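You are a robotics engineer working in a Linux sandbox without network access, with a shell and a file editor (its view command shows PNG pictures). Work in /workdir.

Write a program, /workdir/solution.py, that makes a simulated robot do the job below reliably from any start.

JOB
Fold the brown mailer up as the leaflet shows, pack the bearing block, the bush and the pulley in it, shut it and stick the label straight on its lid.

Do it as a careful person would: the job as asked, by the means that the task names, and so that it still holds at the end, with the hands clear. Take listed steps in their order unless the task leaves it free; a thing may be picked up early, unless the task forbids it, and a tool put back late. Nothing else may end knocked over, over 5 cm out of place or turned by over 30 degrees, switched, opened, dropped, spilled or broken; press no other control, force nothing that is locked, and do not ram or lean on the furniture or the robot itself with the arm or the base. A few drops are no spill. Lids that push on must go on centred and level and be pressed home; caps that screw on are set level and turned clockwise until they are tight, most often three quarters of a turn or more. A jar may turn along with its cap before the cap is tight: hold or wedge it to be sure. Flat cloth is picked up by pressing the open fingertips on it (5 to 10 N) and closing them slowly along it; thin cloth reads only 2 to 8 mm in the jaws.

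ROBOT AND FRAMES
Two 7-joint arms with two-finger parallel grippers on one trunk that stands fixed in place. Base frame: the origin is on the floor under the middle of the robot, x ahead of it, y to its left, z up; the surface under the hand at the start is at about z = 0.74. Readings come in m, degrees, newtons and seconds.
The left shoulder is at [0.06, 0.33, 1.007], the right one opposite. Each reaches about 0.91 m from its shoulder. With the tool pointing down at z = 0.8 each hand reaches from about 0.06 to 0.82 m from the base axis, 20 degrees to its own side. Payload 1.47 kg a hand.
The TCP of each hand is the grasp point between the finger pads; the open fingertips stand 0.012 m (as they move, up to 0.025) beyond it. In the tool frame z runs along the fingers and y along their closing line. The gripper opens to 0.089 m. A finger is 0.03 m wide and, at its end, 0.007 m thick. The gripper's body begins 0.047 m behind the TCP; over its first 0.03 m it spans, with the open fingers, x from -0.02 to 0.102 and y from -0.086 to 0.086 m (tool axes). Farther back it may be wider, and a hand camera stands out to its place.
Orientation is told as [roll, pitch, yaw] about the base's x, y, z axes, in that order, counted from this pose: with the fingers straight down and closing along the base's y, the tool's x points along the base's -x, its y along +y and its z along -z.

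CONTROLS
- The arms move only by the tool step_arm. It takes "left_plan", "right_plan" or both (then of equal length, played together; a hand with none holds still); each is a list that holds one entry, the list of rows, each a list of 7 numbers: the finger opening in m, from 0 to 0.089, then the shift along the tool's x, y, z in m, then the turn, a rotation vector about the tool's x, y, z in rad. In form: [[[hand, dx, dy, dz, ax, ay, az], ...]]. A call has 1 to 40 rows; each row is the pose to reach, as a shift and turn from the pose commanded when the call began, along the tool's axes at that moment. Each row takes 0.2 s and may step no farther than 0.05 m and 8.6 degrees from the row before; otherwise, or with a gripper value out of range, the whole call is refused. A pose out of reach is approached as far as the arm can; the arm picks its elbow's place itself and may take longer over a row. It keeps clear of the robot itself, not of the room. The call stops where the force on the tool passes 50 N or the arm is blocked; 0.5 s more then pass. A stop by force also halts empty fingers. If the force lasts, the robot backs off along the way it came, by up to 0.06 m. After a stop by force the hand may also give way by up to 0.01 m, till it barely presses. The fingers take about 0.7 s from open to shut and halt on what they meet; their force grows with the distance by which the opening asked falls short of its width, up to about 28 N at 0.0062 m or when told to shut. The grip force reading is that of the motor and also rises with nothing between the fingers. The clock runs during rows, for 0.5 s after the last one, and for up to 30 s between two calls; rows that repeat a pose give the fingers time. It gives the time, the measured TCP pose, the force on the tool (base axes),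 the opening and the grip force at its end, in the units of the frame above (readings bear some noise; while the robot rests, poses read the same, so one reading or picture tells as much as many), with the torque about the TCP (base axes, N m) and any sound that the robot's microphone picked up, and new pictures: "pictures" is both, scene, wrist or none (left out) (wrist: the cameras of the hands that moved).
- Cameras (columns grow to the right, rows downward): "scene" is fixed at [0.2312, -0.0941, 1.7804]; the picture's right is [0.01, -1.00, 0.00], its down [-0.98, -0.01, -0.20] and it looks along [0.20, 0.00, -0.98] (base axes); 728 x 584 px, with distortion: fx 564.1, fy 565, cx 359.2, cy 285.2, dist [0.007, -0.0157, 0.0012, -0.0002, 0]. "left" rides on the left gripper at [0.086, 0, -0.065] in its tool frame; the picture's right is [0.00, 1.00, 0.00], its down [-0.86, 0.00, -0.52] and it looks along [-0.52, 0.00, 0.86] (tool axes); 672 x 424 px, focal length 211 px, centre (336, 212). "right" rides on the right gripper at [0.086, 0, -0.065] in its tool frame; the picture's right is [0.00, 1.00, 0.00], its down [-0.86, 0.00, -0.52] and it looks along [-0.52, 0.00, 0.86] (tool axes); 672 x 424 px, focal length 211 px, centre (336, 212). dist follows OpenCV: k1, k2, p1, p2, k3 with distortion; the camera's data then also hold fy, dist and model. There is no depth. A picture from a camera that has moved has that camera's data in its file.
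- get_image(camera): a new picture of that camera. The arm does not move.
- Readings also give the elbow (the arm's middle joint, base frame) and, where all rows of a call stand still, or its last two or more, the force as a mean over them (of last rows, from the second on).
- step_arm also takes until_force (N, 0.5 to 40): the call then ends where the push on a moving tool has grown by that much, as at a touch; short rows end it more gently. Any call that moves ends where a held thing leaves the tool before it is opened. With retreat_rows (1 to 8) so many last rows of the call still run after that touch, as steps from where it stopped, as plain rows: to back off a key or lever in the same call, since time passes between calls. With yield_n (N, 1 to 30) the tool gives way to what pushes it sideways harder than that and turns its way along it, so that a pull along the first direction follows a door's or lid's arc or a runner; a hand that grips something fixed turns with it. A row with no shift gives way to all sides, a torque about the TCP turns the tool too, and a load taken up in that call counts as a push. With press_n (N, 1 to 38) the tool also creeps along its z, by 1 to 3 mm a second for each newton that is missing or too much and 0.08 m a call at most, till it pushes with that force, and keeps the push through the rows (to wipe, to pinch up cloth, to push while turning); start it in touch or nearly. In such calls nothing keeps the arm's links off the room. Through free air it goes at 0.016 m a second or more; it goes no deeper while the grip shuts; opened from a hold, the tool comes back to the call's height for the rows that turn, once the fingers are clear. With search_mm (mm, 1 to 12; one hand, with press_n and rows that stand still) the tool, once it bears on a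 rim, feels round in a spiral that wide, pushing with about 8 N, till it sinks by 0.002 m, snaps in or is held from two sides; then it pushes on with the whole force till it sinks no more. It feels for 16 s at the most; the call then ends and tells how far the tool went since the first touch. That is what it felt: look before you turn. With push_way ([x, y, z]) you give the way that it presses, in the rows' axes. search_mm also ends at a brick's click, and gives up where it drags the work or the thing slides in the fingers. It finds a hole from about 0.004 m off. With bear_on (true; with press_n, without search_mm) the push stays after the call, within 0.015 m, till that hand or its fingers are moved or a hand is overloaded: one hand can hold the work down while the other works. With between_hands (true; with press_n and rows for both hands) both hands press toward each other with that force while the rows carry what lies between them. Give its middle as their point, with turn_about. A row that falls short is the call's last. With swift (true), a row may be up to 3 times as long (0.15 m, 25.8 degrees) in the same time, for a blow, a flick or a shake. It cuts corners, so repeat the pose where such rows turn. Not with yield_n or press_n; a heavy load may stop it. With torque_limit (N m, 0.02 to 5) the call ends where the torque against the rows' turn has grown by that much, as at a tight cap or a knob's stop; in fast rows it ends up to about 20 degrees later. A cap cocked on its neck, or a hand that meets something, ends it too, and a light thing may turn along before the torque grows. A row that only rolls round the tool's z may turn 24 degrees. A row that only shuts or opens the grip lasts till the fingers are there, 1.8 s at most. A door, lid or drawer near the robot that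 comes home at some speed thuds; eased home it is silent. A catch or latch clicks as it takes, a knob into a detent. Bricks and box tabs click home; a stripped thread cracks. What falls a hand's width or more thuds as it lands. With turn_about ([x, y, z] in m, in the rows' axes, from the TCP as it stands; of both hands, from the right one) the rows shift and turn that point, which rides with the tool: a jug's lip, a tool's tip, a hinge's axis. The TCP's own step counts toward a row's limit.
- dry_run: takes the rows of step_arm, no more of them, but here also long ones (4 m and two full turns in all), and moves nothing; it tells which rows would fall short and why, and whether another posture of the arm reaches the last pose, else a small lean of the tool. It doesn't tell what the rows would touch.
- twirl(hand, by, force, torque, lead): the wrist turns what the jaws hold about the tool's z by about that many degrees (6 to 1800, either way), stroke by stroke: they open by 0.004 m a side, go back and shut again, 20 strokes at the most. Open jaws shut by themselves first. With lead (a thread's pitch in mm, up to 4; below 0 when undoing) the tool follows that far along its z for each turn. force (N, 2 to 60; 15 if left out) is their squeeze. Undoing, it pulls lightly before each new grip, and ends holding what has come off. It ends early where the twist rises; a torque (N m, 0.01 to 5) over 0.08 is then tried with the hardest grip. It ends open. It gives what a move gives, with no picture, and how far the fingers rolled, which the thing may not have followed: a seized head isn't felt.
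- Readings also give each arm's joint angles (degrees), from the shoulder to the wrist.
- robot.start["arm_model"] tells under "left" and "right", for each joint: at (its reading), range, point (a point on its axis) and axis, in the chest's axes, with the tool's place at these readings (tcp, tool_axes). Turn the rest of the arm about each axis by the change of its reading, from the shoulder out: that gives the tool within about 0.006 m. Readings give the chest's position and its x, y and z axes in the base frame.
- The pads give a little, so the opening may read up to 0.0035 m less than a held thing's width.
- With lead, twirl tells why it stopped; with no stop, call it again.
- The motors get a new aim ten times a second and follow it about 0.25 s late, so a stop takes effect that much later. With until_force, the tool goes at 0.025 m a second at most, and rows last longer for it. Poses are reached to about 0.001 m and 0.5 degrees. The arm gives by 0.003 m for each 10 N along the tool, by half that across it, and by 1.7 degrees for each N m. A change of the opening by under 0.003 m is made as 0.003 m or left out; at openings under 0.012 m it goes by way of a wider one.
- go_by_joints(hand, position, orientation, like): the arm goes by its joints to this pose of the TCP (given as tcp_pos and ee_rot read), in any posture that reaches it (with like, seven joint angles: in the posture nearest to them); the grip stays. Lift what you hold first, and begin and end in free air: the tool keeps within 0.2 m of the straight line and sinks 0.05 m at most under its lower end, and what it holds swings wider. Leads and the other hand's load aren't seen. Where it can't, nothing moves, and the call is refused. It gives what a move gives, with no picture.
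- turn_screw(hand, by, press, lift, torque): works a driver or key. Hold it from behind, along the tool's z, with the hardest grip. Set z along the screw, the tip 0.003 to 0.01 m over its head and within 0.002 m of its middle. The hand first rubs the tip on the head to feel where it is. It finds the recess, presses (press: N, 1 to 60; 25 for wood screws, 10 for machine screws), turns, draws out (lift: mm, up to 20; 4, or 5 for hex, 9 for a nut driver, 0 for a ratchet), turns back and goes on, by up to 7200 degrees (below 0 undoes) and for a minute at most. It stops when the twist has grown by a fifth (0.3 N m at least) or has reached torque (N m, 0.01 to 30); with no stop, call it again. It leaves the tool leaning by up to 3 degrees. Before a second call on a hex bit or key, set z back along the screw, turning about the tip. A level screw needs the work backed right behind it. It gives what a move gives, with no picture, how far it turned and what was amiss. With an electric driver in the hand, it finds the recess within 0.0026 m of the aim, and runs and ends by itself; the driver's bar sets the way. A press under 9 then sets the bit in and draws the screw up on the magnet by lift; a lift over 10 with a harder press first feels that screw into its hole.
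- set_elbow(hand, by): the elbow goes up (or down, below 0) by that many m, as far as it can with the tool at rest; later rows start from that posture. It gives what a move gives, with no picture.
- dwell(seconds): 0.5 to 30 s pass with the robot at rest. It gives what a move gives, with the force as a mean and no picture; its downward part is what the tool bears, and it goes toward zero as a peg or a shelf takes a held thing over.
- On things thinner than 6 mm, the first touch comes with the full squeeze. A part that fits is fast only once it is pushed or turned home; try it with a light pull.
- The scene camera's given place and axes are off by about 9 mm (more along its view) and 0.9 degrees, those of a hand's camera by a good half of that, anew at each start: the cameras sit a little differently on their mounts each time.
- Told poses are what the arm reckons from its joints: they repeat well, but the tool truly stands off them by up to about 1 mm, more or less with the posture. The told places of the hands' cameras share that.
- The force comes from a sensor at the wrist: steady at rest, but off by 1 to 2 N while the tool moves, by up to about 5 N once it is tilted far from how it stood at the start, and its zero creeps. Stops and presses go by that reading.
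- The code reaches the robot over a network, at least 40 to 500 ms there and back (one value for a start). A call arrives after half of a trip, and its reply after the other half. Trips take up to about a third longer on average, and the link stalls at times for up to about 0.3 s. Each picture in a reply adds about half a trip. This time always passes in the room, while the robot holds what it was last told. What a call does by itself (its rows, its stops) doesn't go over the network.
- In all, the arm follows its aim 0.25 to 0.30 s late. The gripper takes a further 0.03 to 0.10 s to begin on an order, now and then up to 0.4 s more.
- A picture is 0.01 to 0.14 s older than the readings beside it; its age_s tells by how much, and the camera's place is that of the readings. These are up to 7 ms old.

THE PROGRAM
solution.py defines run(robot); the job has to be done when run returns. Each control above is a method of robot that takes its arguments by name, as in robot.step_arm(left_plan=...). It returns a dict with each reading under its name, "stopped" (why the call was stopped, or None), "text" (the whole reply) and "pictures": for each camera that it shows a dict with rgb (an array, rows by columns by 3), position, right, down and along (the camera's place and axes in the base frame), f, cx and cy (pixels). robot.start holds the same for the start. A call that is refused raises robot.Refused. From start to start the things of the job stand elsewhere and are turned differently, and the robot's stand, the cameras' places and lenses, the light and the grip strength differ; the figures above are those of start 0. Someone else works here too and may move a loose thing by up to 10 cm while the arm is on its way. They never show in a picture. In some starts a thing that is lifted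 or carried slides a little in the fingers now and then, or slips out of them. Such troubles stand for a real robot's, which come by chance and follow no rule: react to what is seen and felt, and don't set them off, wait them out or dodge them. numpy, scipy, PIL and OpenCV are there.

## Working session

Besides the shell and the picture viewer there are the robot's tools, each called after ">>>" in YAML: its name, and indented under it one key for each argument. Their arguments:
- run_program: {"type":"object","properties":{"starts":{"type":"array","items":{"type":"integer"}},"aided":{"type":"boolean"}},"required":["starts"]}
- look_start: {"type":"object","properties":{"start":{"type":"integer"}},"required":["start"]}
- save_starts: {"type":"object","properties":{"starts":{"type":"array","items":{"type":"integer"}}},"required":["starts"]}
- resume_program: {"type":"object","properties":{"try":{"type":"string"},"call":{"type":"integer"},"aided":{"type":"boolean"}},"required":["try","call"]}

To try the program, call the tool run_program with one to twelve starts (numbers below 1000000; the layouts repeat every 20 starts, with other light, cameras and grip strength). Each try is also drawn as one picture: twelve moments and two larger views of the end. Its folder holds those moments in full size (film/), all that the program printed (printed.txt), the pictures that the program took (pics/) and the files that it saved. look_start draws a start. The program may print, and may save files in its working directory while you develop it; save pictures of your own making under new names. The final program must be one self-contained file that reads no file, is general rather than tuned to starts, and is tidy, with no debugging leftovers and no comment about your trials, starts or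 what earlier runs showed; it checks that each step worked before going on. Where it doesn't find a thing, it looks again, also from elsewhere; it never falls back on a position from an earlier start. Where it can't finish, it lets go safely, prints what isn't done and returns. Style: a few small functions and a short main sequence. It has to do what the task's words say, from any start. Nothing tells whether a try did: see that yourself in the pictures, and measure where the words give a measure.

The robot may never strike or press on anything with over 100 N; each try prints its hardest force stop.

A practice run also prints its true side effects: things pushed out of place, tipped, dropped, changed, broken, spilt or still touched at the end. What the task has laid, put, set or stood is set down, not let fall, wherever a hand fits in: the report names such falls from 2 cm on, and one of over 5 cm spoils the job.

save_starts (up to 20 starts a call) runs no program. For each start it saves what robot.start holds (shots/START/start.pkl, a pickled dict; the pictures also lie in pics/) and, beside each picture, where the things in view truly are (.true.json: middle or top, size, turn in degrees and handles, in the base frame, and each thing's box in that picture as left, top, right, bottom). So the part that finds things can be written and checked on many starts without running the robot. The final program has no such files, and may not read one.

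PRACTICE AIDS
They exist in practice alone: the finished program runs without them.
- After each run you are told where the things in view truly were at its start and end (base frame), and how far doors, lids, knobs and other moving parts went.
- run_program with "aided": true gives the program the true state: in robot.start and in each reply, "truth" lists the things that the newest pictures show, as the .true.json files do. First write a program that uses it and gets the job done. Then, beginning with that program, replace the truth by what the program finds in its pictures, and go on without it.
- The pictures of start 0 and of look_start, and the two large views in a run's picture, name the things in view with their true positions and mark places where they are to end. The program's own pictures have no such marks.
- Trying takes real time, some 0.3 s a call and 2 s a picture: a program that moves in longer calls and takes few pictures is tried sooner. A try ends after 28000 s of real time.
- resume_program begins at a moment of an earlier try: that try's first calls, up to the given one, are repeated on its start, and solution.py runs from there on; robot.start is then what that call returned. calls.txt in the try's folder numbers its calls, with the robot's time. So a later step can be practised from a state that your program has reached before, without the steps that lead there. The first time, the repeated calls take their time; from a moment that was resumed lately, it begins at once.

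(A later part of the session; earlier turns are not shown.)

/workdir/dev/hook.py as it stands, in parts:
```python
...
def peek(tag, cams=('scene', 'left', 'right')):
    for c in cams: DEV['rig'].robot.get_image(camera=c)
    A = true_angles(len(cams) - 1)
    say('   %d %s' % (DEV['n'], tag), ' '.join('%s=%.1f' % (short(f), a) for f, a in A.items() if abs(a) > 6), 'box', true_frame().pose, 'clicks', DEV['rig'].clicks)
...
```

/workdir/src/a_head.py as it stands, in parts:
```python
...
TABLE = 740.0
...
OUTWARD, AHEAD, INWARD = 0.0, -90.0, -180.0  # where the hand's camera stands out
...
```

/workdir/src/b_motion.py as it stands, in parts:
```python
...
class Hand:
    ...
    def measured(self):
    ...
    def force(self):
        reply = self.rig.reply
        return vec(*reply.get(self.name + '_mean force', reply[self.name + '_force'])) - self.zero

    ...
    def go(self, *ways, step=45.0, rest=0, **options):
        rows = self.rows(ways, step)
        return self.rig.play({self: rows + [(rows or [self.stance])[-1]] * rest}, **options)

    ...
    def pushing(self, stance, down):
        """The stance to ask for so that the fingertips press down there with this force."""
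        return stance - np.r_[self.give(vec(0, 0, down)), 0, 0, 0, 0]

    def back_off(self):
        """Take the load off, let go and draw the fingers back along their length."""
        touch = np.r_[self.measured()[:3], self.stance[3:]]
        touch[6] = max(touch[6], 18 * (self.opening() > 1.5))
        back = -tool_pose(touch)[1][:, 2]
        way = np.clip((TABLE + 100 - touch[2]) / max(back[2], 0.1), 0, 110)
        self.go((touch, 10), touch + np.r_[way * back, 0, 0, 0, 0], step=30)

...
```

```bash
cd /workdir && cat src/d_place.py src/f_pack.py
```

```text
# ---------------------------------------------------------------- trying a step till it has worked

def above(x, y):
    """A frame square to the robot, as near to this place as both hands easily come."""
    return Frame(np.clip(x, 400, 550), np.clip(y, -100, 150), 90)


def hover(hand, box, turn=OUTWARD, z=170):
    return above(*box.origin).stance(hand, 200, -20, z, turn, opening=89)


def stand_back(rig, box, turn=OUTWARD):
    """Take both hands off the mailer, the one that bears least first, to where they see it."""
    for hand in sorted(rig.hands, key=lambda hand: hand.force()[2]):
        if hand.stance[2] < TABLE + 100:
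            hand.back_off()
    rig.together({hand: np.r_[hover(hand, box, turn)[:6], hand.stance[6]] for hand in rig.hands},
                 {hand: hover(hand, box, turn) for hand in rig.hands})
    for hand in rig.hands:
        if hand.astray():
            with suppress(Trouble):
                hand.jump(hand.stance)
        hand.tare()


def inspect(rig, box, worked=()):
    """Stand back and find the mailer, from other places and in a wider search if need be."""
    for turn, search in ((OUTWARD, 36), (AHEAD, 36), (OUTWARD, 180), (AHEAD, 180)):
        try:
            stand_back(rig, box, turn)
        except Trouble as trouble:
            print(f'stand back: {trouble}')
            continue
        if box.locate(look(*rig.hands), worked, search):
            return
    raise Trouble('lost sight of the mailer')


def insist(rig, box, what, work, flaps, done, tries=5):
    """Do some work on these flaps and look at the outcome, until it is done."""
    for _ in range(tries):
        try:
            work()
        except Trouble as trouble:
            print(f'{what}: {trouble}')
        inspect(rig, box, flaps)
        if done():
            return
    raise Trouble(f'could not {what}')


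def moved(box, *hands, worked=()):
    """Look at the mailer again. Tells whether it no longer lies where it was seen."""
    before = box.pose[:3].copy()
    box.locate(look(*hands), worked)
    return np.linalg.norm((box.pose[:3] - before) * (1, 1, 2)) > 7


def confirm(box, *hands, worked=()):
    if moved(box, *hands, worked=worked):
        raise Trouble('the mailer has moved')


# ---------------------------------------------------------------- finding the things

HUB = (0.0, 37.0)  # middle of the smallest circle round the blank


def survey(rig):
    """Find the blank, and true the hands' cameras on it."""
    views = [View(hand, rig.reply['pictures'][hand.name]) for hand in rig.hands]
    box = Mailer(500, 0, 0)
    box.seek(views, 200, 180)
    for height in (210, 260, 190):
        middle = above(*box.point(*HUB)[:2])
        for turn in (AHEAD, OUTWARD):
            rig.together({hand: middle.stance(hand, 150, 0, height, turn, opening=89) for hand in rig.hands})
            views += look(*rig.hands)
        box.seek(views[-4:], 200, 180)
        if min(fit_edges(box, views, np.r_[20, 20, 5, box.pose[3:]], rig.hands)) > 0.6:
            return box, views
        views = []
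    raise Trouble('could not find the mailer')


def scout(hand, what, find):
    """Look for a thing from several places over the hand's side of the table."""
    for x, y, turn in ((450, 330, AHEAD), (560, 250, AHEAD), (420, 430, INWARD), (480, 330, OUTWARD), (450, 220, INWARD)):
        hand.go(hand.shifted(z=TABLE + 260 - hand.stance[2]), Frame(x, 0, 90).stance(hand, y, 0, 260, turn, opening=89), rest=2)
        found = find(look(hand))
        if found:
            return found
    raise Trouble(f'could not find the {what}')


# ---------------------------------------------------------------- bringing the blank into place

def course(box, goal, pivot):
    """Small steps that take the blank to the pivot, turn it there and take it on to the goal."""
    turn = wrap(goal.yaw - box.yaw)
    marks = [np.r_[box.point(*HUB)[:2], 0]] + [np.r_[pivot, 0], np.r_[pivot, turn]] * int(abs(turn) > 15)
    marks.append(np.r_[goal.point(*HUB)[:2], turn])
    steps = [marks[0]]
    for start, end in zip(marks, marks[1:]):
        steps += list(np.linspace(start, end, int(np.linalg.norm((end - start) * (1, 1, 3)) / 9) + 2)[1:])
    return [Mailer(*(step[:2] - turned(HUB, box.yaw + step[2])), box.yaw + step[2]) for step in steps]


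def drag(rig, box, place):
    """Press a hand on the middle of the blank and draw it toward a place."""
    def stance(xy, z, force=0):
        return hand.pushing(Frame(*xy, 90).stance(hand, 0, 0, z, AHEAD, opening=40), force)

    hub = box.point(*HUB)[:2]
    hand, other = sorted(rig.hands, key=lambda hand: hand.side * hub[1])
    other.go(hover(other, Frame(*min(hub, place, key=lambda xy: other.side * xy[1]), 90), z=200))
    hand.go(stance(hub, 130), stance(hub, 14), rest=1)
    confirm(box, other)
    hand.go((stance(hub, 3, 10), 5), (stance(place, 3, 10), 12), rest=1)
    box.pose[:2] += 0.8 * (place - hub)


def slide(rig, box, steps, pivot, edge):
    """Take the blank along its course as far as one grip allows.

    The closed hands stand in opposite corners between an ear and a side flap, lower where these hang over the table's edge.
    """
    way = np.copysign(1, steps[-1].yaw - box.yaw)
    flip = 180 * (abs(wrap(box.yaw - 90 - 20 * way)) > 90)

    def corners(step, gap=0.0, z=0.5):
        frame = Frame(*step.origin, step.yaw + flip)
        stances = {hand: frame.stance(hand, 154 + gap, hand.side * way * (72 + gap), z, AHEAD, (-12, 0)) for hand in rig.hands}
        return {hand: stance - vec(0, 0, np.interp(edge - stance[0], (30, 80), (0, 3)), 0, 0, 0, 0) for hand, stance in stances.items()}

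    def at_ease(step):
        leans = [np.hypot(*stance[4:6]) for stance in corners(step).values()]
        return max(leans) < 17 and way * wrap(step.yaw + flip - 90) < 118

    steps = list(takewhile(at_ease, steps))
    if len(steps) < 2:
        return drag(rig, box, pivot)
    rig.together(corners(box, 12, 130), corners(box, 12, 14))
    confirm(box, *rig.hands)
    rig.together((corners(box, 12), 4), (corners(box), 4), *[corners(step) for step in steps + steps[-1:] * 3], corners(steps[-1], 4, 3))
    box.pose[:3] = steps[-1].pose[:3]


def make_room(rig, parts, steps, views):
    """Set aside the parts that lie in the way of the blank or of the hands round it."""
    taken = [step.solids()[..., :2].reshape(-1, 2) for step in steps]
    taken.append([steps[-1].point(270, y)[:2] for y in (-170, 140)])
    hull = cv2.convexHull(np.concatenate(taken).astype('f4'))
    bare = cv2.erode((plan_of(views, 0, lambda view: view.bare) > 0.5).astype('u1'), np.ones((55, 55)))
    spots = [spot for spot in PLAN[::5, ::5][bare[::5, ::5] > 0] if spot[0] < 640 and spot[1] > steps[-1].origin[1]
             and cv2.pointPolygonTest(hull, tuple(spot), True) < -70]
    for name, part in parts.items():
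        if cv2.pointPolygonTest(hull, tuple(part.origin), True) > -55:
            def cost(spot):
                nearest = min(np.linalg.norm(spot - other.origin) for other in parts.values() if other is not part)
                return np.linalg.norm(spot - part.origin) + 20 * max(105 - nearest, 0)

            if spots:
                set_aside(rig.left, parts, name, Frame(*min(spots, key=cost), 90))


def prepare(rig):
    """Find everything and bring the blank before the robot, lid toward it, with room to work."""
    box, views = survey(rig)
    edge = find_edge(views[-2:])
    label = find_label(views, edge) or scout(rig.right, 'label', lambda views: find_label(views, edge))
    parts = {name: find_part(views, name) or scout(rig.left, name, lambda views: find_part(views, name)) for name in PARTS}
    feeder_side = max(label.point(x, y)[1] for x in (-60, 60) for y in (33, -110))
    goal = Frame(np.clip(470, edge + 125, edge + 245), max(feeder_side + 320, -10), 90)
    pivot = vec(np.clip(420, edge + 70, edge + 205), max(feeder_side + 270, 0))
    make_room(rig, parts, course(box, goal, pivot), views)
    insist(rig, box, 'slide the blank into place', lambda: slide(rig, box, course(box, goal, pivot), pivot, edge), [],
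           lambda: np.abs(goal.local(box.origin)).max() < 15 and abs(wrap(box.yaw - goal.yaw)) < 4, tries=8)
    return box, parts, label, edge


# ---------------------------------------------------------------- handling the parts

PARTS = {  # colour, width in the jaws, where along it they grip, their place in the mailer and their lean there
    'bearing block': ('blue', 38, -9, (50, -6), (-9, -5)),
    'bush': ('brass', 31, 0, (0, 23), (0, -18)),
    'pulley': ('red', 49, 0, (-45, -9), (9, -3)),
}
GRIP_HEIGHT = 4.5


def grip_frame(parts, name):
    """The frame to grip a part in: across the block, and for a round part clear of its neighbours."""
    part = parts[name]
    if name == 'bearing block':
        return part

    def room(frame):
        return min(75, *[np.linalg.norm(frame.point(x, 0)[:2] - other.origin)
                         for x in (-45, 45) for other in parts.values() if other is not part])

    return max((Frame(*part.origin, yaw) for yaw in (90, 60, 120, 30, 150, 0)), key=room)


def pick(hand, parts, name):
    """Find a part where it now lies, grip it and lift it clear of the others."""
    _, width, along, _, lean = PARTS[name]

    def stance(z, opening=width + 30):
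        return grip_frame(parts, name).stance(hand, 0, along, z, AHEAD, (0, lean[1]), opening)

    for _ in range(7):
        hand.go(hand.shifted(z=max(0, TABLE + 120 - hand.stance[2])), stance(120, 89), rest=2)
        expected = parts[name]
        parts[name] = find_part(look(hand), name) or scout(hand, name, lambda views: find_part(views, name))
        if np.linalg.norm(parts[name].origin - expected.origin) > 20:
            continue
        hand.go(stance(60), stance(26), rest=1)
        if hand.go(stance(GRIP_HEIGHT), step=6, until_force=5):
            continue
        hand.go(hand.shifted(opening=width - 9))
        if hand.holds():
            hand.go(hand.shifted(z=30), step=15, rest=1)
        if hand.holds():
            return
        hand.go(hand.shifted(opening=width + 30))
    raise Trouble(f'could not pick up the {name}')


def set_down(hand, stance):
    """Lower what the hand holds until it touches, and let go; stance(z, opening) is the way down."""
    hand.go(stance(GRIP_HEIGHT + 14, hand.stance[6]), step=20, rest=1)
    if not hand.holds():
        raise Trouble('it slipped out')
    hand.go(stance(GRIP_HEIGHT - 2, hand.stance[6]), step=4, until_force=3)
    hand.go(hand.shifted(opening=hand.opening() + 7))
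    hand.go(stance(60, hand.stance[6]), stance(100, hand.stance[6]))


def set_on_table(hand, name, spot, height):
    """Carry a part at this height to a spot on the table and set it down."""
    _, _, along, _, lean = PARTS[name]

    def stance(z, opening):
        return spot.stance(hand, 0, along, z, AHEAD, (0, lean[1]), opening)

    hand.go(hand.shifted(z=max(0, TABLE + height - hand.stance[2])), stance(height, hand.stance[6]), step=30)
    set_down(hand, stance)


def set_aside(hand, parts, name, spot):
    for _ in range(4):
        pick(hand, parts, name)
        try:
            set_on_table(hand, name, spot, 30)
            parts[name] = spot
            return
        except Trouble as trouble:
            print(f'set the {name} aside: {trouble}')
            if hand.holds():
                return set_on_table(hand, name, grip_frame(parts, name), 30)
            parts[name] = Frame(*(parts[name].origin + spot.origin) / 2, 90)
    raise Trouble(f'could not set the {name} aside')


def packed(rig, box, parts, name):
    """Look into the mailer for a part."""
    rig.left.go(box.stance(rig.left, 60, -30, 170, OUTWARD, opening=89), rest=2)
    part = find_part(look(*rig.hands), name, 14)
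    parts[name] = part or parts[name]
    return part is not None and (np.abs(box.local(part.origin)) < (85, 50)).all()


def pack_part(rig, box, parts, name):
    hand = rig.left
    _, width, _, (x, y), lean = PARTS[name]

    def stance(z, opening):
        return box.stance(hand, x + lean[0] * z / 114, y - max(z - 75, 0), z + 3, AHEAD, lean, opening)

    def work():
        hand.go(hover(hand, box, AHEAD, 140))
        pick(hand, parts, name)
        try:
            hand.go(*[box.stance(hand, 175, y - 25, z, AHEAD, (0, lean[1]), width - 9) for z in (35, 85)], step=30)
            for _ in range(3):
                hand.go(stance(80, width - 9), step=30, rest=1)
                if not moved(box, rig.right):
                    break
            set_down(hand, stance)
        finally:
            if hand.holds():
                set_on_table(hand, name, grip_frame(parts, name), 85)

    insist(rig, box, f'pack the {name}', work, [], lambda: packed(rig, box, parts, name), tries=7)


def pack(rig, box, parts):
    for name in PARTS:
        pack_part(rig, box, parts, name)
    for name in PARTS:
        if not packed(rig, box, parts, name):
            pack_part(rig, box, parts, name)
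```

```bash
cd /workdir && cat src/g_lid.py src/h_label.py src/i_main.py dev/hook.py; cat mk2.sh mk3.sh ed.py; cat dev/x5.py
```

```text
# ---------------------------------------------------------------- shutting the lid

def hold_top(hand, box):
    """Hold the mailer down by the top of a side wall, clear of the lid and its wings."""
    def stance(z, force=0):
        return hand.pushing(box.padded(hand, 96.5, z, 24, 40, -1), force)

    hand.go(box.stance(hand, 200, 0, 150, AHEAD, (20, 0), 24), box.stance(hand, 150, 0, 110, AHEAD, (40, 0), 24), stance(76), rest=1)
    hand.go(stance(66), stance(65.5, 20), step=5, rest=2)
    confirm(box, hand.rig.other(hand))


def bend_tuck(hand, box):
    """Take the tuck between the fingers from the side and turn it forward about its crease."""
    def stance(angle, x=62, opening=5):
        cos, sin = heading(angle)
        return box.centred(hand, x, 52 - 33 * sin, 169 + 33 * cos, INWARD + angle, (90, 0), opening)

    hand.go(hover(hand, box, INWARD, 220), stance(0, 150, 36), stance(0, 62, 36), stance(0), rest=2)
    hand.go(*[stance(angle) for angle in np.linspace(0, 120, 16)[1:]], rest=2)
    hand.go(*[stance(angle) for angle in np.linspace(120, 63, 5)[1:]], stance(63, 62, 24), stance(63, 170, 24))


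def bend_wing(hand, box):
    """Push the wing round from behind and pinch it flat against the lid."""
    def stance(angle, out=0.0, behind=0.0):
        cos, sin = heading(angle)
        pad = 52.5 - 40 * sin + 1.5 * cos + np.interp(angle, (0, 40, 80, 100, 150, 180), (13, 8, 7, 0, 0, 2))
        opening = np.interp(angle, (100, 150, 180), (56, 27, 0))
        return box.centred(hand, 93 + 40 * cos + 1.5 * sin + out, pad + opening / 2 + behind, 108 + out / 2, INWARD, (60, 0), opening)

    hand.go(hover(hand, box, INWARD, 200), stance(0, 60, 12), stance(0, 0, 12), rest=1)
    hand.go(*[stance(angle) for angle in np.linspace(0, 180, 21)], step=12, rest=2)
    hand.go(*[stance(angle) for angle in (150, 130, 110, 90, 75)], stance(75, 70), step=25)


def on_lid(lid, along, under):
    """Where (y, z) a point of the lid is, counted from its crease, when it is shut by this angle."""
    cos, sin = heading(lid)
    return vec(54 - along * sin - under * cos, 64.5 + along * cos - under * sin)


def close_lid(hand, box):
    """Bring the lid down with one finger, pinch the tuck in behind the front wall with the other and press it home."""
    def behind(lid, lean, opening, up=0.0):
        y, z = on_lid(lid, 76.5, -1.5 - up) + opening / 2 * heading(lean) * (-1, 1)
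        return box.centred(hand, 0, y, z, OUTWARD, (0, lean), opening)

    def pinch(lid, tuck):
        cos, sin = heading(tuck)
        gap = on_lid(lid, 104.5 + 30 * cos + 1.5 * sin, 30 * sin - 1.5 * cos) - on_lid(lid, 76.5, -1.5)
        return behind(lid, np.degrees(np.arctan2(gap[1], -gap[0])), np.linalg.norm(gap))

    start = behind(np.clip(box[LID] - 5, 0, 45), 20, 89, 8)
    hand.go(hover(hand, box, OUTWARD, 245), start + vec(0, 0, 90, 0, 0, 0, 0), start, rest=1)
    for ways in ([behind(lid, 20, 89) for lid in np.linspace(np.clip(box[LID] - 5, 0, 45), 50, 6)],
                 [behind(50, 20, 60)] + [pinch(50, tuck) for tuck in (60, 75, 90, 102, 112)],
                 [pinch(56, 112), pinch(62, 111), pinch(67, 107)],
                 [behind(68, 10, 50), behind(75, 20, 45, 1), behind(82, 20, 45, 2)],
                 [behind(90, 20, 45, 2), behind(93, 20, 45, 2)]):
        hand.go(*ways, step=10, rest=2)
    hand.go(behind(90, 20, 45, 60), step=20)


def shut(rig, box):
    def bend(hand, flap, work, angle, least):
        def step():
            hold_top(rig.other(hand), box)
            box.bent([flap], angle)
            work(hand, box)

        insist(rig, box, f'bend the {flap[0]}', step, [flap], lambda: box[flap] >= least)

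    def close():
        hold_top(rig.right, box)
        close_lid(rig.left, box)
        box.bent([LID, TUCK], 90)

    bend(rig.right, TUCK, bend_tuck, 60, 40)
    for hand in (rig.right, rig.left):
        bend(hand, ('wing', hand.side), bend_wing, 93, 78)
    insist(rig, box, 'shut the lid', close, [LID, TUCK], lambda: box[LID] > 85 and box[TUCK] > 80)
    box.locked(list(box.loose))


# ---------------------------------------------------------------- the label

LID_TOP = 65.5
LABEL_PLACE = 18.5  # along the mailer
PINCH = (25.0, 27.5)  # where the fingertips take the label: toward the hand's side, and toward its foot
LABEL_LEAN = 55.0


def label_hand(rig, label):
    """The hand whose wrist is most at ease at its end of the label."""
    def strain(hand):
        return abs(np.linalg.norm(label.point(-hand.side * 246, 28, 247) - np.r_[hand.shoulder, 1007]) - 480)

    return min(rig.hands, key=strain)


def take_label(rig, label, edge):
    """Pinch the label by the corner that stands out over the feeder, and peel it off."""
    def stance(x, z, opening=0, y=PINCH[1]):
        return label.centred(hand, x, y, z, AHEAD, (LABEL_LEAN, 0), opening)

    rig.right.go(label.stance(rig.right, 0, 10, 190, AHEAD, opening=89), rest=2)
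    label = find_label(look(rig.right), edge) or scout(rig.right, 'label', lambda views: find_label(views, edge))
    hand = label_hand(rig, label)
    if hand is rig.left:
        rig.right.go(label.stance(rig.right, 200, 0, 200, OUTWARD, opening=89))
    hand.go(stance(70, 190, 30), stance(70, 82, 30), (stance(PINCH[0], 75, 30), 12), rest=2)
    hand.go(stance(PINCH[0], 75, 12), stance(PINCH[0], 82, 6), step=3, rest=1)
    hand.go(stance(PINCH[0], 82))
    hand.go((stance(PINCH[0], 90), 3), (stance(PINCH[0], 110, 0, 35), 5), (stance(PINCH[0], 170, 0, 35), 15))
    return hand


def lay_label(hand, box):
    """Land the label's far edge on the lid, pin it with the other hand and lay the rest down."""
    other = hand.rig.other(hand)
    middle = -hand.side * LABEL_PLACE

    def arc(angle, out=0.0, opening=0):
        x, z = vec(middle - 45, LID_TOP) + 68 * heading(angle)
        return box.centred(hand, x + out, PINCH[1], z + out / 5, AHEAD, (LABEL_LEAN, 0), opening)

    def pin(z):
        return box.stance(other, 33 - middle, 0, z, AHEAD, (10, 0))

    other.go(box.stance(other, 150, -20, 170, AHEAD, opening=89))
    hand.go(arc(55) + vec(0, 0, 50, 0, 0, 0, 0), step=20, rest=1)
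    hand.go(arc(55), step=10, rest=2)
    look(other)
    hand.go(arc(40), arc(28), arc(18), step=4, rest=1)
    other.go(pin(130), pin(LID_TOP + 12), rest=1)
    other.go(pin(LID_TOP - 6), step=3, until_force=6)
    other.go(other.shifted(z=-2), step=2)
    hand.go(arc(8), step=4, rest=1)
    hand.go(arc(9, 0, 10), rest=1)
    hand.go(arc(9, 20, 10), arc(9, 40, 10), step=4)
    hand.go(box.stance(hand, 150, 0, 140, AHEAD, (LABEL_LEAN, 0), 10), hover(hand, box))
    other.back_off()


def press_label(hand, box):
    """Press the label on all over."""
    for x in (33, 16, 0, -16, -33):
        for y in (-16, 16):
            def stance(z):
                return box.stance(hand, x - hand.side * LABEL_PLACE, y, z, AHEAD)

            hand.go(stance(LID_TOP + 12), rest=1)
            hand.go(stance(LID_TOP - 6), step=3, until_force=6)
            hand.go(stance(LID_TOP + 12))


def stick_label(rig, box, label, edge):
    hand = take_label(rig, label, edge)
    lay_label(hand, box)
    rig.right.go(hover(rig.right, box))
    press_label(rig.left, box)
    inspect(rig, box)


# ---------------------------------------------------------------- the job

def let_go(rig):
    """Take both hands off whatever they touch and lift them clear."""
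    for hand in rig.hands:
        with suppress(Trouble):
            hand.back_off()
            hand.go(hand.shifted(z=max(0, TABLE + 200 - hand.stance[2])))


def run(robot):
    rig = Rig(robot)
    undone = ['fold the mailer', 'pack the parts', 'shut the lid', 'stick the label on']
    try:
        box, parts, label, edge = prepare(rig)
        fold(rig, box)
        undone.pop(0)
        pack(rig, box, parts)
        undone.pop(0)
        shut(rig, box)
        undone.pop(0)
        stick_label(rig, box, label, edge)
        print('The mailer is folded, packed, shut and labelled.')
    except Trouble as trouble:
        let_go(rig)
        print(f'Gave up: {trouble}. Not done: {", ".join(undone)}.')


# ================================================================ development hooks
import sys, pickle, traceback
np.set_printoptions(precision=1, suppress=True, linewidth=200)
TRUTH, LOG, DEV = {}, open('log.txt', 'w'), {'n': 0, 'box': None, 'help': True}
def log(*a): print(*a, file=LOG, flush=True)
def say(*a): print(*a); log(*a)
def note(o):
    for t in o.get('truth') or []: TRUTH[t['name']] = dict(t, stamp=o.get('time', DEV['rig'].reply['time']), n=DEV['n'])
def true_frame():
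    m = TRUTH['brown mailer']; y = [m['yaw']]
    for n, t in TRUTH.items():
        if n.endswith(('front wall', 'back wall', 'outer wall')) and t['n'] == m['n']:
            y.append(m['yaw'] + wrap(np.degrees(np.arctan2(t['axis'][1], t['axis'][0])) - m['yaw'], 90))
    return Frame(*(1000 * vec(*m['centre'][:2])), float(np.mean(y[1:] or y)))
def true_name(flap):
    return 'brown mailer ' + {0: '', 1: 'left ', -1: 'right '}[flap[1]] + {'ridge': 'wall top', 'tuck': 'tuck flap', 'wing': 'lid wing'}.get(flap[0], flap[0])
def short(flap): return ''.join(w[0] for w in flap[0].split()) + {0: '', 1: 'R', -1: 'L'}[flap[1]]
def true_angles(recent=2):
    return {f: TRUTH[true_name(f)]['now'] for f in FLAPS if true_name(f) in TRUTH and 'now' in TRUTH[true_name(f)] and TRUTH[true_name(f)]['n'] >= DEV['n'] - recent}
def where():
    names = [f.name for f in traceback.extract_stack()][::-1]
    return '<'.join([n for n in names if n not in ('where', 'go', 'play', 'together', 'call', '<lambda>', '<listcomp>', 'work', 'step', 'locate_', 'moved', 'insist', 'insist_', 'wrapped')][:2])
class Spy:
    def __init__(self, robot): self.robot, self.start, self.Refused = robot, robot.start, robot.Refused
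    def __getattr__(self, name):
        def call(**kw):
            o = getattr(self.robot, name)(**kw); DEV['n'] += 1; note(o)
            if name == 'get_image': DEV.setdefault('pics', []).append(DEV['n'])
            return o
        return call
STATES = {}
def state():
    rig, box = DEV['rig'], DEV['box']; parts, label, edge = DEV['things']
    return dict(k=DEV['k'], n=DEV['n'], pose=box.pose.copy(), loose=set(box.loose), clicks=rig.clicks, hands=[(h.mount.copy(), h.white, h.stance.copy(), h.zero.copy()) for h in rig.hands],
                parts={n: p.pose.copy() for n, p in parts.items()}, label=label.pose.copy(), edge=edge, truth=dict(TRUTH))
def keep():
    if 'things' in DEV: STATES[DEV['n']] = state()
def restore(rig, box):
    box.pose[:] = RESUME['pose']; box.loose = set(RESUME['loose']); DEV['n'] = RESUME['n']; rig.clicks = RESUME['clicks']
    for h, (mount, white, stance, zero) in zip(rig.hands, RESUME['hands']): h.mount, h.white, h.stance, h.zero = mount, white, stance, zero
_play = Rig.play
def play(self, plans, **kw):
    try: return _play(self, plans, **kw)
    finally:
        o = self.reply; box = DEV['box']; keep()
        extra = [e for e in o['text'].split('chest axes')[1].split('\n')[1:] if e.strip() and not e.startswith(('pictures', 'truth', 'stops so far')) and 'joints allow' not in e and 'as much as was asked' not in e]
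        for h in plans:
            m = h.measured(); F = h.force(); s = vec(-h.side, 1); b = box or Frame(0, 0, 0); q = o[h.name + '_joint angles']
            log('%d t=%.0f %s %s tip %s %.1f err %s F %s %.1f op %.1f q3 %.0f q7 %.0f' % (DEV['n'], o['time'], where(), h.name[0], (b.local(m[:2]) * s), m[2] - TABLE, np.r_[turned((m - h.stance)[:2], -b.yaw) * s, (m - h.stance)[2]], turned(F[:2], -b.yaw) * s, F[2], h.opening(), q[2], q[6]), ' | '.join(extra)[:200])
Rig.play = play
def dump(views, tag, **more):
    rig = DEV['rig']
    pickle.dump(dict(views=[dict(hand=v.hand.name, pic=v.raw, stances=v.stances, openings=v.openings) for v in views], truth=dict(TRUTH), n=DEV['n'], tag=tag,
                     mounts=[h.mount.copy() for h in rig.hands], whites=[h.white for h in rig.hands], **more), open('v%03d.pkl' % DEV['n'], 'wb'))
_init = View.__init__
def init(self, hand, picture):
    _init(self, hand, picture)
    self.raw = dict({k: v for k, v in picture.items() if k != 'rgb'}, png=cv2.imencode('.png', picture['rgb'])[1].tobytes())
    self.stances = [h.stance.copy() for h in hand.rig.hands]; self.openings = [h.opening() for h in hand.rig.hands]
View.__init__ = init
_fit = fit_edges
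def fit_edges(thing, views, spread, hands=()):
    DEV['share'] = r = _fit(thing, views, spread, hands)
    if hands:
        dump(views, 'survey', pose=thing.pose.copy()); DEV['box'] = thing
        if TRUTH: t = true_frame(); say('survey err', thing.origin - t.origin, '%.1f' % wrap(thing.yaw - t.yaw), np.round(r, 2).tolist(), *[h.mount for h in hands])
    return r
_locate = Mailer.locate
def locate_(self, views, worked=(), turn=36):
    dump(views, where(), pose=self.pose.copy(), loose=set(self.loose), worked=list(worked))
    seen = _locate(self, views, worked, turn); fail = not seen
    line = '%d t=%.0f LOOK %s %s' % (DEV['n'], DEV['rig'].reply['time'], where(), np.round(DEV['share'], 2).tolist())
    if not TRUTH:
        (log if seen else say)(line, self.pose)
        return seen
    t = true_frame(); A = true_angles(); err = np.r_[t.local(self.origin), wrap(self.yaw - t.yaw)]
    bad = fail or TRUTH['brown mailer']['tilt'] < 5 and np.abs(err[:2]).max() > 2.5 or abs(err[2]) > 1.3 or any(abs(self[f] - A[f]) > 10 for f in worked if f in A)
    (say if bad else log)(line, 'BAD' if bad else '', 'at', t.pose, 'tilt', TRUTH['brown mailer']['tilt'], 'err', err, ' '.join('%s=%.0f/%.0f' % (short(f), self[f], A.get(f, -99)) for f in FLAPS if f in self.loose or abs(A.get(f, self[f]) - self[f]) > 3))
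    return seen
Mailer.locate = locate_
_find_part = find_part
def find_part(views, name, z=8.0):
    f = _find_part(views, name, z); dump(views, 'part', name=name, z=z)
    if name in TRUTH:
        t = TRUTH[name]; c = 1000 * vec(*t['centre'])
        log('%d PART %s %s true %s tilt %s' % (DEV['n'], where(), name, c, t['tilt']), 'inbox', DEV['box'].local(c[:2]), 'err', None if f is None else np.r_[f.origin - c[:2], wrap(f.yaw - t['yaw'] - 90, 180)])
    return f
_find_label = find_label
def find_label(views, edge):
    f = _find_label(views, edge); dump(views, 'label', edge=edge)
    if 'label' in TRUTH:
        t = TRUTH['label']; c = 1000 * vec(*t['centre'])
        log('%d LABEL edge %.0f true %s' % (DEV['n'], edge, c), np.round(DEV['share'], 2).tolist(), 'err', None if f is None else np.r_[f.origin - c[:2], wrap(f.yaw - t['yaw'], 180)])
    return f
_insist = insist
RESUME = None
DEV['k'] = 0
def insist(rig, box, what, *rest, **kw):
    DEV['k'] += 1
    if RESUME and DEV['k'] < RESUME['k']: return
    if RESUME and DEV['k'] == RESUME['k']: restore(rig, box)
    DEV.setdefault('steps', []).append('%s@%d' % (what.split()[-2][:3] + what.split()[-1][:4], DEV['n']))
    log('=====', what, DEV['n'])
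    keep()
    return _insist(rig, box, what, *rest, **kw)
_prepare = prepare
def prepare(rig):
    if RESUME:
        DEV['k'] = 1; DEV['box'] = Mailer(0, 0, 0)
        r = DEV['box'], {n: Frame(*p) for n, p in RESUME['parts'].items()}, Label(*RESUME['label'], 75.5), RESUME['edge']
        if rig.reply.get('truth') is not None or AIDED: TRUTH.update(RESUME['truth'])
    else: r = _prepare(rig)
    DEV['things'] = r[1:]
    return r
_Rig = Rig.__init__
def rig_init(self, robot):
    DEV['rig'] = self; _Rig(self, robot); note(robot.start)
Rig.__init__ = rig_init
def peek(tag, cams=('scene', 'left', 'right')):
    for c in cams: DEV['rig'].robot.get_image(camera=c)
    A = true_angles(len(cams) - 1)
    say('   %d %s' % (DEV['n'], tag), ' '.join('%s=%.1f' % (short(f), a) for f, a in A.items() if abs(a) > 6), 'box', true_frame().pose, 'clicks', DEV['rig'].clicks)
_run = run
def report():
    pickle.dump(STATES, open('states.pkl', 'wb'))
    say('steps', ' '.join(DEV.get('steps', [])), 'end@%d' % DEV['n'])
    if TRUTH and 'label' in TRUTH:
        b = true_frame(); t = TRUTH['label']
        say('label', b.local(1000 * vec(*t['centre'][:2])), 'yaw %.0f' % wrap(t['yaw'] - b.yaw, 180), t['foot_top_z'])
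def run(robot):
    try:
        if 'experiment' in globals():
            rig = Rig(Spy(robot)); box, parts, label, edge = prepare(rig); restore(rig, box); DEV['k'] = RESUME['k']
            experiment(rig, box, parts, label, edge)
        else: _run(Spy(robot))
    except Exception: say(''.join(traceback.format_exc().splitlines(True)[-5:]))
    report()
#!/bin/bash
cd /workdir; cat src/*.py dev/hook.py "$@" > solution.py; python3 -m py_compile solution.py && echo ok; date +%T
#!/bin/bash
# usage: mk3.sh NNN_startS CALL [extra files]
cd /workdir; r=runs/$1; n=$2; shift; shift
python3 - $r $n > /tmp/res.py <<'P'
import base64,sys,pickle,os
r,n=sys.argv[1],int(sys.argv[2])
f='%s/s%03d.pkl'%(r,n)
if os.path.exists(f): b=open(f,'rb').read()
else:
    S=pickle.load(open(r+'/states.pkl','rb')); b=pickle.dumps(dict(S[max(k for k in S if k<=n)],n=n))
print('import base64; AIDED = True; RESUME = pickle.loads(base64.b64decode(%r))' % base64.b64encode(b))
P
./mk2.sh /tmp/res.py "$@"
def sub(f, a, b):
    s=open(f).read(); assert s.count(a)==1,(f,a,s.count(a)); open(f,'w').write(s.replace(a,b))
def between(f, a, b, new):
    s=open(f).read(); i=s.index(a); j=s.index(b,i) if b else len(s); open(f,'w').write(s[:i]+new+s[j:])
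def experiment(rig, box, parts, label, edge):
    hand, holder = rig.left, rig.right
    hold(holder, box, 35, 0, AHEAD, (8, 0), 20, 30)
    lift_flap(hand, box)
    peek('lifted', ('scene',))
    roll_side(hand, box)
    peek('rolled', ('scene', 'right'))
    def stance(x, z, opening, force=0):
        return holder.pushing(box.stance(holder, x, 0, z, OUTWARD, (0, 0), opening), force)
    holder.back_off()
    holder.go(box.stance(holder, 150, 0, 130, AHEAD, opening=20), box.stance(holder, 150, 0, 130, OUTWARD, opening=66), stance(103, 110, 66), stance(103, 72, 66), rest=1)
    peek('above')
    for w in ((103, 63, 66), (103, 59, 66, 4), (103, 56, 66, 8), (102, 53, 48, 10), (100, 49, 30, 13), (98, 46, 16, 18)):
        holder.go(stance(*w), step=4, rest=2)
        peek('%s z %.1f F %s' % (w, holder.measured()[2] - TABLE, holder.force()))
    hand.go(*[astride(hand, box, *way) for way in ((64, 101, 30, 0, 12), (70, 101, 19), (78, 101, 18))], step=6, rest=2)
```

```bash
cd /workdir && ls runs | tail -12 && grep -n "" runs/095_start27/log.txt | sed -n '/===== lock a side/,+50p' | cut -c1-210 | head -60; cat mont.py; ls runs/095_start27 | grep -v '^v' 
```

```text
089_start0
090_start0
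091_start0
092_start0
093_start0
094_start0
095_start22
095_start23
095_start25
095_start27
095_start28
095_start29
107:===== lock a side wall 102
108:103 t=224 hold<close_side r tip [35.8  0.6] 16.6 err [0.8 0.6 0.3] F [-0.1 -0.1] -0.4 op 19.4 q3 21 q7 51 
109:104 t=225 hold<close_side r tip [35.4  1. ] 5.1 err [0.4 1.  0.3] F [0.2 0.5] 1.5 op 19.4 q3 20 q7 52 
110:105 t=228 bear<hold r tip [41.4  0.9] 1.0 err [-2.4 -7.5 18.7] F [ 5.6 -0.5] 27.5 op 22.7 q3 20 q7 51 
111:106 t=229 bear<hold r tip [41.6  0.8] 0.7 err [-7.4 -7.3 22. ] F [0.2 0.9] 30.1 op 23.8 q3 20 q7 51 
112:107 t=229 LOOK confirm<hold [0.88]  at [464.  120.   88.3] tilt 0 err [0.2 0.1 0.1] fw=67/67 bw=64/63 feR=76/75 feL=73/75 beR=69/70 beL=72/73
113:108 t=233 lift_flap<close_side l tip [239.7   0.5] 119.9 err [-0.3  0.5 -0.1] F [ 0.  -0.1] 0.1 op 24.1 q3 -2 q7 -6 
114:109 t=234 lever<lift_flap l tip [225.6   0.3] 12.7 err [0.1 0.3 0.1] F [-0.  -0.6] -0.5 op 24.1 q3 -3 q7 -25 
115:110 t=236 lever<lift_flap l tip [218.5   0.2] 2.8 err [-0.   0.2  0.2] F [0.6 0.4] 1.5 op 24.1 q3 -2 q7 -24 
116:111 t=237 bear<lever l tip [216.    0.6] 2.9 err [1.  0.2 0.6] F [2.4 0.8] 2.5 op 24.5 q3 -2 q7 -24 
117:112 t=239 bear<lever l tip [215.6   0.6] 2.9 err [ 3.2 -0.2  0.5] F [ 5.6 -0.7] 1.6 op 25.2 q3 -2 q7 -24 
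118:113 t=240 bear<lever l tip [215.3   0.5] 2.8 err [4.  0.1 0.3] F [7.6 0.2] 1.8 op 25.6 q3 -2 q7 -23 
119:114 t=242 lever<lift_flap l tip [188.8   0.8] 54.5 err [ 3.5 -0.9  2.4] F [5.6 0.3] 5.8 op 25.2 q3 -1 q7 -16 
120:115 t=243 lever<lift_flap l tip [209.    0.1] 65.3 err [-1.   0.1  0.6] F [-0.1  0.5] 0.6 op 24.1 q3 -3 q7 -18 
121:116 t=244 lift_flap<close_side l tip [248.2   0.2] 62.7 err [-0.3  0.2  0.1] F [0.1 0.3] 0.9 op 24.1 q3 -5 q7 -24 
122:117 t=245 roll_side<close_side l tip [218.8   0.3] 12.2 err [-0.3  0.3  0.1] F [0.3 0.2] 0.6 op 36.4 q3 -4 q7 -39 
123:118 t=251 roll_side<close_side l tip [47.5  0.6] 111.7 err [-0.2  0.6  0.4] F [ 0.1 -0. ] 1.9 op 36.4 q3 7 q7 -9 
124:119 t=257 roll_side<close_side l tip [81.  -0.1] 37.4 err [-0.3 -0.1  0.4] F [-1.1  0.3] 2.2 op 42.8 q3 6 q7 17 
125:121 t=260 back_off<draw_walls r tip [55.6  0.4] 100.6 err [ 0.4 -0.4  0.6] F [-0.   0.1] 0.4 op 19.4 q3 24 q7 47 
126:122 t=264 draw_walls<close_side r tip [103.2   0.2] 71.7 err [ 0.2  0.2 -0.3] F [-0.   0.4] 0.5 op 72.0 q3 13 q7 137 
127:123 t=266 draw_walls<close_side r tip [103.2   1. ] 54.6 err [-1.8 -1.2  4.4] F [0.2 0.6] 8.5 op 68.4 q3 12 q7 137 
128:124 t=294 draw_walls<close_side r tip [100.   2.] 40.8 err [-2.6 -3.   7.7] F [0.4 0.3] 12.8 op 17.3 q3 12 q7 138 
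129:125 t=297 seat_side<close_side l tip [87.6 13. ] 31.7 err [-1.9 -5.   5.8] F [-3.3 -5.6] 11.2 op 29.2 q3 6 q7 10 
130:126 t=299 seat_side<close_side l tip [87.4 14.1] 19.3 err [ -0.1 -10.9  16.1] F [ 1.8 -0. ] 35.1 op 38.2 q3 6 q7 11 
131:127 t=302 seat_side<close_side l tip [86.7 17.7] 25.7 err [ 0.2 -0.3 -0.2] F [-0. -1.] -0.1 op 34.9 q3 6 q7 11 
132:128 t=304 seat_side<close_side l tip [94.7 18.6] 25.1 err [-0.3  0.6  0.1] F [-2.4 -1.2] 0.3 op 24.8 q3 6 q7 10 
133:129 t=305 seat_side<close_side l tip [97.2 17.4] 24.1 err [ 2.2 -0.6  0.2] F [ 2.3 -1. ] 1.1 op 18.4 q3 5 q7 10 
134:130 t=308 seat_side<close_side l tip [96.7 18. ] 20.9 err [-0.1 -6.8 16.2] F [2.8 2.2] 35.6 op 18.7 q3 6 q7 9 
135:131 t=313 seat_side<close_side l tip [98.2 16.6] 18.1 err [ 1.5 -8.1 13.2] F [3.8 2.1] 31.0 op 15.8 q3 5 q7 10 
136:132 t=316 seat_side<close_side l tip [95.8 18.5] 25.5 err [0.8 0.5 0.6] F [ 0.7 -0.4] 0.7 op 20.2 q3 6 q7 10 
137:133 t=317 seat_side<close_side l tip [96.2 17.6] 23.7 err [ 1.2 -0.4 -0.2] F [ 1.6 -1.8] 0.8 op 13.7 q3 5 q7 10 
138:134 t=321 seat_side<close_side l tip [96.3 17.2] 17.8 err [-0.5 -7.6 13. ] F [ 2.1 -1.6] 26.8 op 13.0 q3 5 q7 10 
139:135 t=326 seat_side<close_side l tip [96.6 16.2] 16.6 err [-0.2 -8.4 11.7] F [ 1.9 -1.8] 24.0 op 12.2 q3 5 q7 10 
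140:136 t=328 seat_side<close_side l tip [94.9 18.8] 25.0 err [-0.1  0.8  0. ] F [-1.9 -0.4] 0.5 op 18.4 q3 6 q7 10 
141:137 t=329 seat_side<close_side l tip [96.7 18. ] 24.2 err [ 1.7 -0.   0.2] F [ 1.7 -1.2] 0.9 op 11.9 q3 5 q7 10 
142:138 t=333 seat_side<close_side l tip [96.7 17.3] 17.0 err [-0.1 -7.5 12.3] F [ 2.9 -1.1] 26.9 op 11.5 q3 5 q7 10 
143:139 t=339 seat_side<close_side l tip [96.7 17.3] 16.7 err [-0.1 -7.3 11.8] F [ 2.2 -2.6] 24.8 op 11.5 q3 5 q7 10 
144:140 t=341 seat_side<close_side l tip [94.7 18.4] 24.7 err [-0.3  0.4 -0.2] F [-1.7 -0.5] 0.1 op 18.0 q3 6 q7 10 
145:141 t=342 seat_side<close_side l tip [96.3 18. ] 24.1 err [ 1.3 -0.   0.1] F [ 1.8 -1. ] 0.6 op 12.2 q3 5 q7 10 
146:142 t=346 seat_side<close_side l tip [96.5 18.1] 15.9 err [-0.3 -6.7 11.2] F [2.6 0.2] 25.3 op 11.9 q3 5 q7 10 
147:143 t=351 seat_side<close_side l tip [96.4 17.8] 15.6 err [-0.3 -6.9 10.6] F [ 2.3 -0.4] 23.4 op 11.9 q3 5 q7 10 
148:144 t=353 seat_side<close_side l tip [94.8 18.3] 25.2 err [-0.2  0.3  0.3] F [-1.9 -0.3] 0.4 op 18.0 q3 6 q7 10 
149:145 t=354 seat_side<close_side l tip [96.2 17.9] 24.5 err [ 1.2 -0.1  0.5] F [ 2.1 -0.7] 1.1 op 13.3 q3 5 q7 10 
150:146 t=358 seat_side<close_side l tip [96.4 18.1] 15.4 err [-0.4 -6.6 10.7] F [2.1 0.1] 23.8 op 13.0 q3 5 q7 10 
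151:147 t=363 seat_side<close_side l tip [96.4 18.2] 15.2 err [-0.4 -6.4 10.3] F [ 2.4 -0.4] 22.9 op 13.0 q3 5 q7 10 
152:148 t=365 seat_side<close_side l tip [95.7 18.3] 25.2 err [0.7 0.3 0.3] F [-0.1 -0.5] 0.5 op 16.6 q3 6 q7 10 
153:149 t=366 seat_side<close_side l tip [95.5 18.7] 24.5 err [0.5 0.7 0.5] F [ 0.7 -1.8] 0.5 op 13.0 q3 5 q7 10 
154:150 t=370 seat_side<close_side l tip [95.3 18.6] 16.6 err [-1.5 -6.2 11.9] F [ 0.6 -1.4] 25.8 op 13.0 q3 5 q7 10 
155:151 t=376 seat_side<close_side l tip [95.4 18.7] 16.3 err [-1.4 -5.9 11.4] F [ 0.2 -2.4] 23.1 op 13.0 q3 6 q7 10 
156:152 t=378 close_side<fold l tip [96.5 25.4] 44.9 err [-0.3  0.7 -0.1] F [-0.4 -0.6] 0.5 op 88.9 q3 6 q7 10 
157:153 t=380 back_off<stand_back r tip [103.2   5.8] 100.5 err [0.2 0.7 0.5] F [0.5 0.1] 0.6 op 19.1 q3 13 q7 136 
import sys,glob
from PIL import Image
# usage: mont.py cols scale files...
cols=int(sys.argv[1]); sc=float(sys.argv[2]); ims=[]
for f in sys.argv[3:]:
    box=None
    if ':' in f: f,b=f.split(':'); box=tuple(map(int,b.split(',')))
    for ff in sorted(glob.glob(f)):
        im=Image.open(ff).convert('RGB')
        if box: im=im.crop(box)
        ims.append(im.resize((int(im.width*sc),int(im.height*sc)),Image.LANCZOS))
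w=max(i.width for i in ims); h=max(i.height for i in ims)
W=Image.new('RGB',(w*cols,h*((len(ims)+cols-1)//cols)))
for i,im in enumerate(ims): W.paste(im,((i%cols)*w,(i//cols)*h))
W.save('/workdir/pics/a.png'); print(W.size,len(ims))
calls.txt
film
film.png
log.txt
pics
printed.txt
solution.py
states.pkl
```

```bash
cd /workdir && cat > dev/x8.py <<'E'
def experiment(rig, box, parts, label, edge):
    hand, holder = rig.left, rig.right
    def stance(x, z, opening, force=0):
        return holder.pushing(box.stance(holder, x, 0, z, OUTWARD, (0, 0), opening), force)
    holder.back_off()
    holder.go(box.stance(holder, 150, 0, 130, AHEAD, opening=20), box.stance(holder, 150, 0, 130, OUTWARD, opening=66), stance(103, 110, 72), stance(103, 72, 72), rest=1)
    peek('above')
    for w in ((103, 60, 72, 4), (103, 56, 66, 8), (102.5, 54.5, 57, 9), (102, 53, 48, 10), (101, 51, 39, 11), (100, 49, 30, 13), (98, 46, 16, 18)):
        holder.go(stance(*w), step=30, rest=2)
        peek('%s z %.1f F %s' % (w, holder.measured()[2] - TABLE, holder.force()))
E
./mk3.sh 095_start27 119 dev/x8.py
```

```text
ok
14:25:59
```

>>> resume_program:
  try: "095_start27"
  call: 119
  aided: true

```text
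start 27: the program ran to its end; ended at 283 s after 35 calls; force stops 0; side effects: ship box left back ear is still touched; ship box right side is still touched; ship box right inner is still touched; ship box left front ear is still touched; picture: runs/096_start27/film.png
truly, at the start (base frame, m): brown mailer middle [0.413, 0.144, 0.741], turned -58.0 degrees; bearing block middle [0.47, 0.55, 0.748], turned -89.0 degrees; brown mailer inside top [0.416, 0.146, 0.743], turned -58.0 degrees; bush middle [0.34, 0.58, 0.748], turned -97.0 degrees; pulley middle [0.451, 0.467, 0.748], turned 1.0 degrees; label middle [0.407, -0.296, 0.815], turned -68.0 degrees; brown mailer right outer wall middle [0.482, 0.033, 0.741], turned to -0.0 degrees (shut 90.0, open 0.0); brown mailer right wall top middle [0.5, 0.004, 0.741], turned to 0.0 degrees (shut 90.0, open 0.0); brown mailer right front ear middle [0.404, -0.002, 0.741], turned to -0.0 degrees (shut 90.0, open 0.0); brown mailer right inner wall middle [0.518, -0.025, 0.741], turned to 0.0 degrees (shut 90.0, open 0.0); brown mailer right back ear middle [0.547, 0.087, 0.741], turned to 0.0 degrees (shut 90.0, open 0.0); brown mailer front wall middle [0.34, 0.098, 0.741], turned to 0.0 degrees (shut 90.0, open 0.0); brown mailer back wall middle [0.485, 0.189, 0.741], turned to -0.0 degrees (shut 90.0, open 0.0); brown mailer right lid wing middle [0.615, 0.14, 0.741], turned to 0.0 degrees (shut 90.0, open 0.0); brown mailer left inner wall middle [0.307, 0.313, 0.741], turned to 0.0 degrees (shut 90.0, open 0.0); brown mailer lid middle [0.557, 0.233, 0.741], turned to -0.0 degrees (shut 90.0, open 0.0)
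truly, at the end (base frame, m): brown mailer middle [0.464, 0.122, 0.742], turned 89.0 degrees; bearing block middle [0.47, 0.55, 0.748], turned -89.0 degrees; brown mailer inside top [0.46, 0.122, 0.743], turned 89.0 degrees; bush middle [0.34, 0.58, 0.748], turned -97.0 degrees; pulley middle [0.451, 0.467, 0.748], turned 1.0 degrees; label middle [0.407, -0.296, 0.815], turned -68.0 degrees; brown mailer right inner wall middle [0.465, 0.197, 0.791], turned to 121.5 degrees (shut 90.0, open 0.0); brown mailer right wall top middle [0.466, 0.221, 0.808], turned to 10.2 degrees (shut 90.0, open 0.0); brown mailer right outer wall middle [0.466, 0.221, 0.773], turned to 88.7 degrees (shut 90.0, open 0.0); brown mailer right front ear middle [0.495, 0.217, 0.771], turned to 89.4 degrees (shut 90.0, open 0.0); brown mailer left back ear middle [0.421, 0.017, 0.776], turned to 63.6 degrees (shut 90.0, open 0.0); brown mailer left front ear middle [0.492, 0.022, 0.771], turned to 78.1 degrees (shut 90.0, open 0.0); brown mailer right back ear middle [0.428, 0.218, 0.777], turned to 89.1 degrees (shut 90.0, open 0.0); brown mailer left outer wall middle [0.461, -0.008, 0.742], turned to 0.1 degrees (shut 90.0, open 0.0); brown mailer left wall top middle [0.46, -0.043, 0.742], turned to -0.4 degrees (shut 90.0, open 0.0); brown mailer left lid wing middle [0.38, 0.014, 0.854], turned to -1.3 degrees (shut 90.0, open 0.0)
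truly, parts that move: brown mailer right outer wall turns from 90 (shut) to 0 (open) degrees: -0 at the start, -0.1 to 89 on the way, 88.7 at the end; brown mailer right wall top turns from 90 (shut) to 0 (open) degrees: 0 at the start, 0 to 14.1 on the way, 10.2 at the end; brown mailer right front ear turns from 90 (shut) to 0 (open) degrees: -0 at the start, -2.1 to 145.2 on the way, 89.4 at the end; brown mailer right inner wall turns from 90 (shut) to 0 (open) degrees: 0 at the start, 0 to 121.7 on the way, 121.5 at the end; brown mailer right back ear turns from 90 (shut) to 0 (open) degrees: 0 at the start, -3.1 to 143.1 on the way, 89.1 at the end; brown mailer front wall turns from 90 (shut) to 0 (open) degrees: 0 at the start, 0 to 135.7 on the way, 65.7 at the end; brown mailer back wall turns from 90 (shut) to 0 (open) degrees: -0 at the start, -0 to 69.4 on the way, 61.4 at the end; brown mailer right lid wing turns from 90 (shut) to 0 (open) degrees: 0 at the start, -0.9 to 9.2 on the way, -0.9 at the end
   125 above feR=75.0 feL=88.9 beR=69.8 beL=88.8 owL=88.7 rL=11.2 iwL=120.8 box [464.  122.   88.9] clicks 0
   129 (103, 60, 72, 4) z 62.2 F [ 0.2 -1.3  8. ] feR=74.8 feL=88.9 beR=69.7 beL=88.9 owL=88.8 rL=11.1 iwL=120.7 box [464.  122.   88.9] clicks 0
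   133 (103, 56, 66, 8) z 55.0 F [-1.  -0.4 10.3] feR=74.6 feL=89.2 beR=69.4 beL=89.1 owL=88.9 rL=10.4 iwL=121.3 box [464.  122.   88.3] clicks 0
   137 (102.5, 54.5, 57, 9) z 51.7 F [-0.2 -1.   6.9] feR=74.2 feL=89.2 beR=68.9 beL=89.1 owL=88.3 rL=10.4 iwL=121.6 box [464.  122.   88.9] clicks 0
   141 (102, 53, 48, 10) z 50.2 F [-0.2 -0.   6.9] feR=74.0 feL=89.3 beR=68.7 beL=89.1 owL=88.3 rL=10.4 iwL=121.6 box [464.  122.   88.9] clicks 0
   145 (101, 51, 39, 11) z 48.2 F [-0.5 -1.4  8.8] feR=75.1 feL=89.4 beR=69.5 beL=89.2 owL=88.4 rL=10.4 iwL=121.6 box [464.  122.   88.9] clicks 0
   149 (100, 49, 30, 13) z 46.1 F [ 0.2 -1.2  9.9] feR=75.9 feL=89.4 beR=69.6 beL=89.2 owL=88.4 rL=10.4 iwL=121.6 box [464.  122.   88.9] clicks 0
   154 (98, 46, 16, 18) z 38.9 F [-0.3 -0.1  9.3] feR=78.1 feL=89.4 beR=63.7 beL=89.1 owL=88.7 rL=10.2 iwL=121.5 box [464.  122.   88.9] clicks 0
steps  end@154
label [-419.1   48.6] yaw 23 [0.815, 0.816]
```

```bash
cd /workdir && ls runs/096_start27/pics | head -40; python3 mont.py 3 1.0 'runs/096_start27/pics/*right.png:120,0,560,424'
```

```text
154_scene.json
154_scene.png
155_left.json
155_left.png
156_right.json
156_right.png
158_scene.json
158_scene.png
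159_left.json
159_left.png
160_right.json
160_right.png
162_scene.json
162_scene.png
163_left.json
163_left.png
164_right.json
164_right.png
166_scene.json
166_scene.png
167_left.json
167_left.png
168_right.json
168_right.png
170_scene.json
170_scene.png
171_left.json
171_left.png
172_right.json
172_right.png
174_scene.json
174_scene.png
175_left.json
175_left.png
176_right.json
176_right.png
178_scene.json
178_scene.png
179_left.json
179_left.png
(1320, 1272) 8
```

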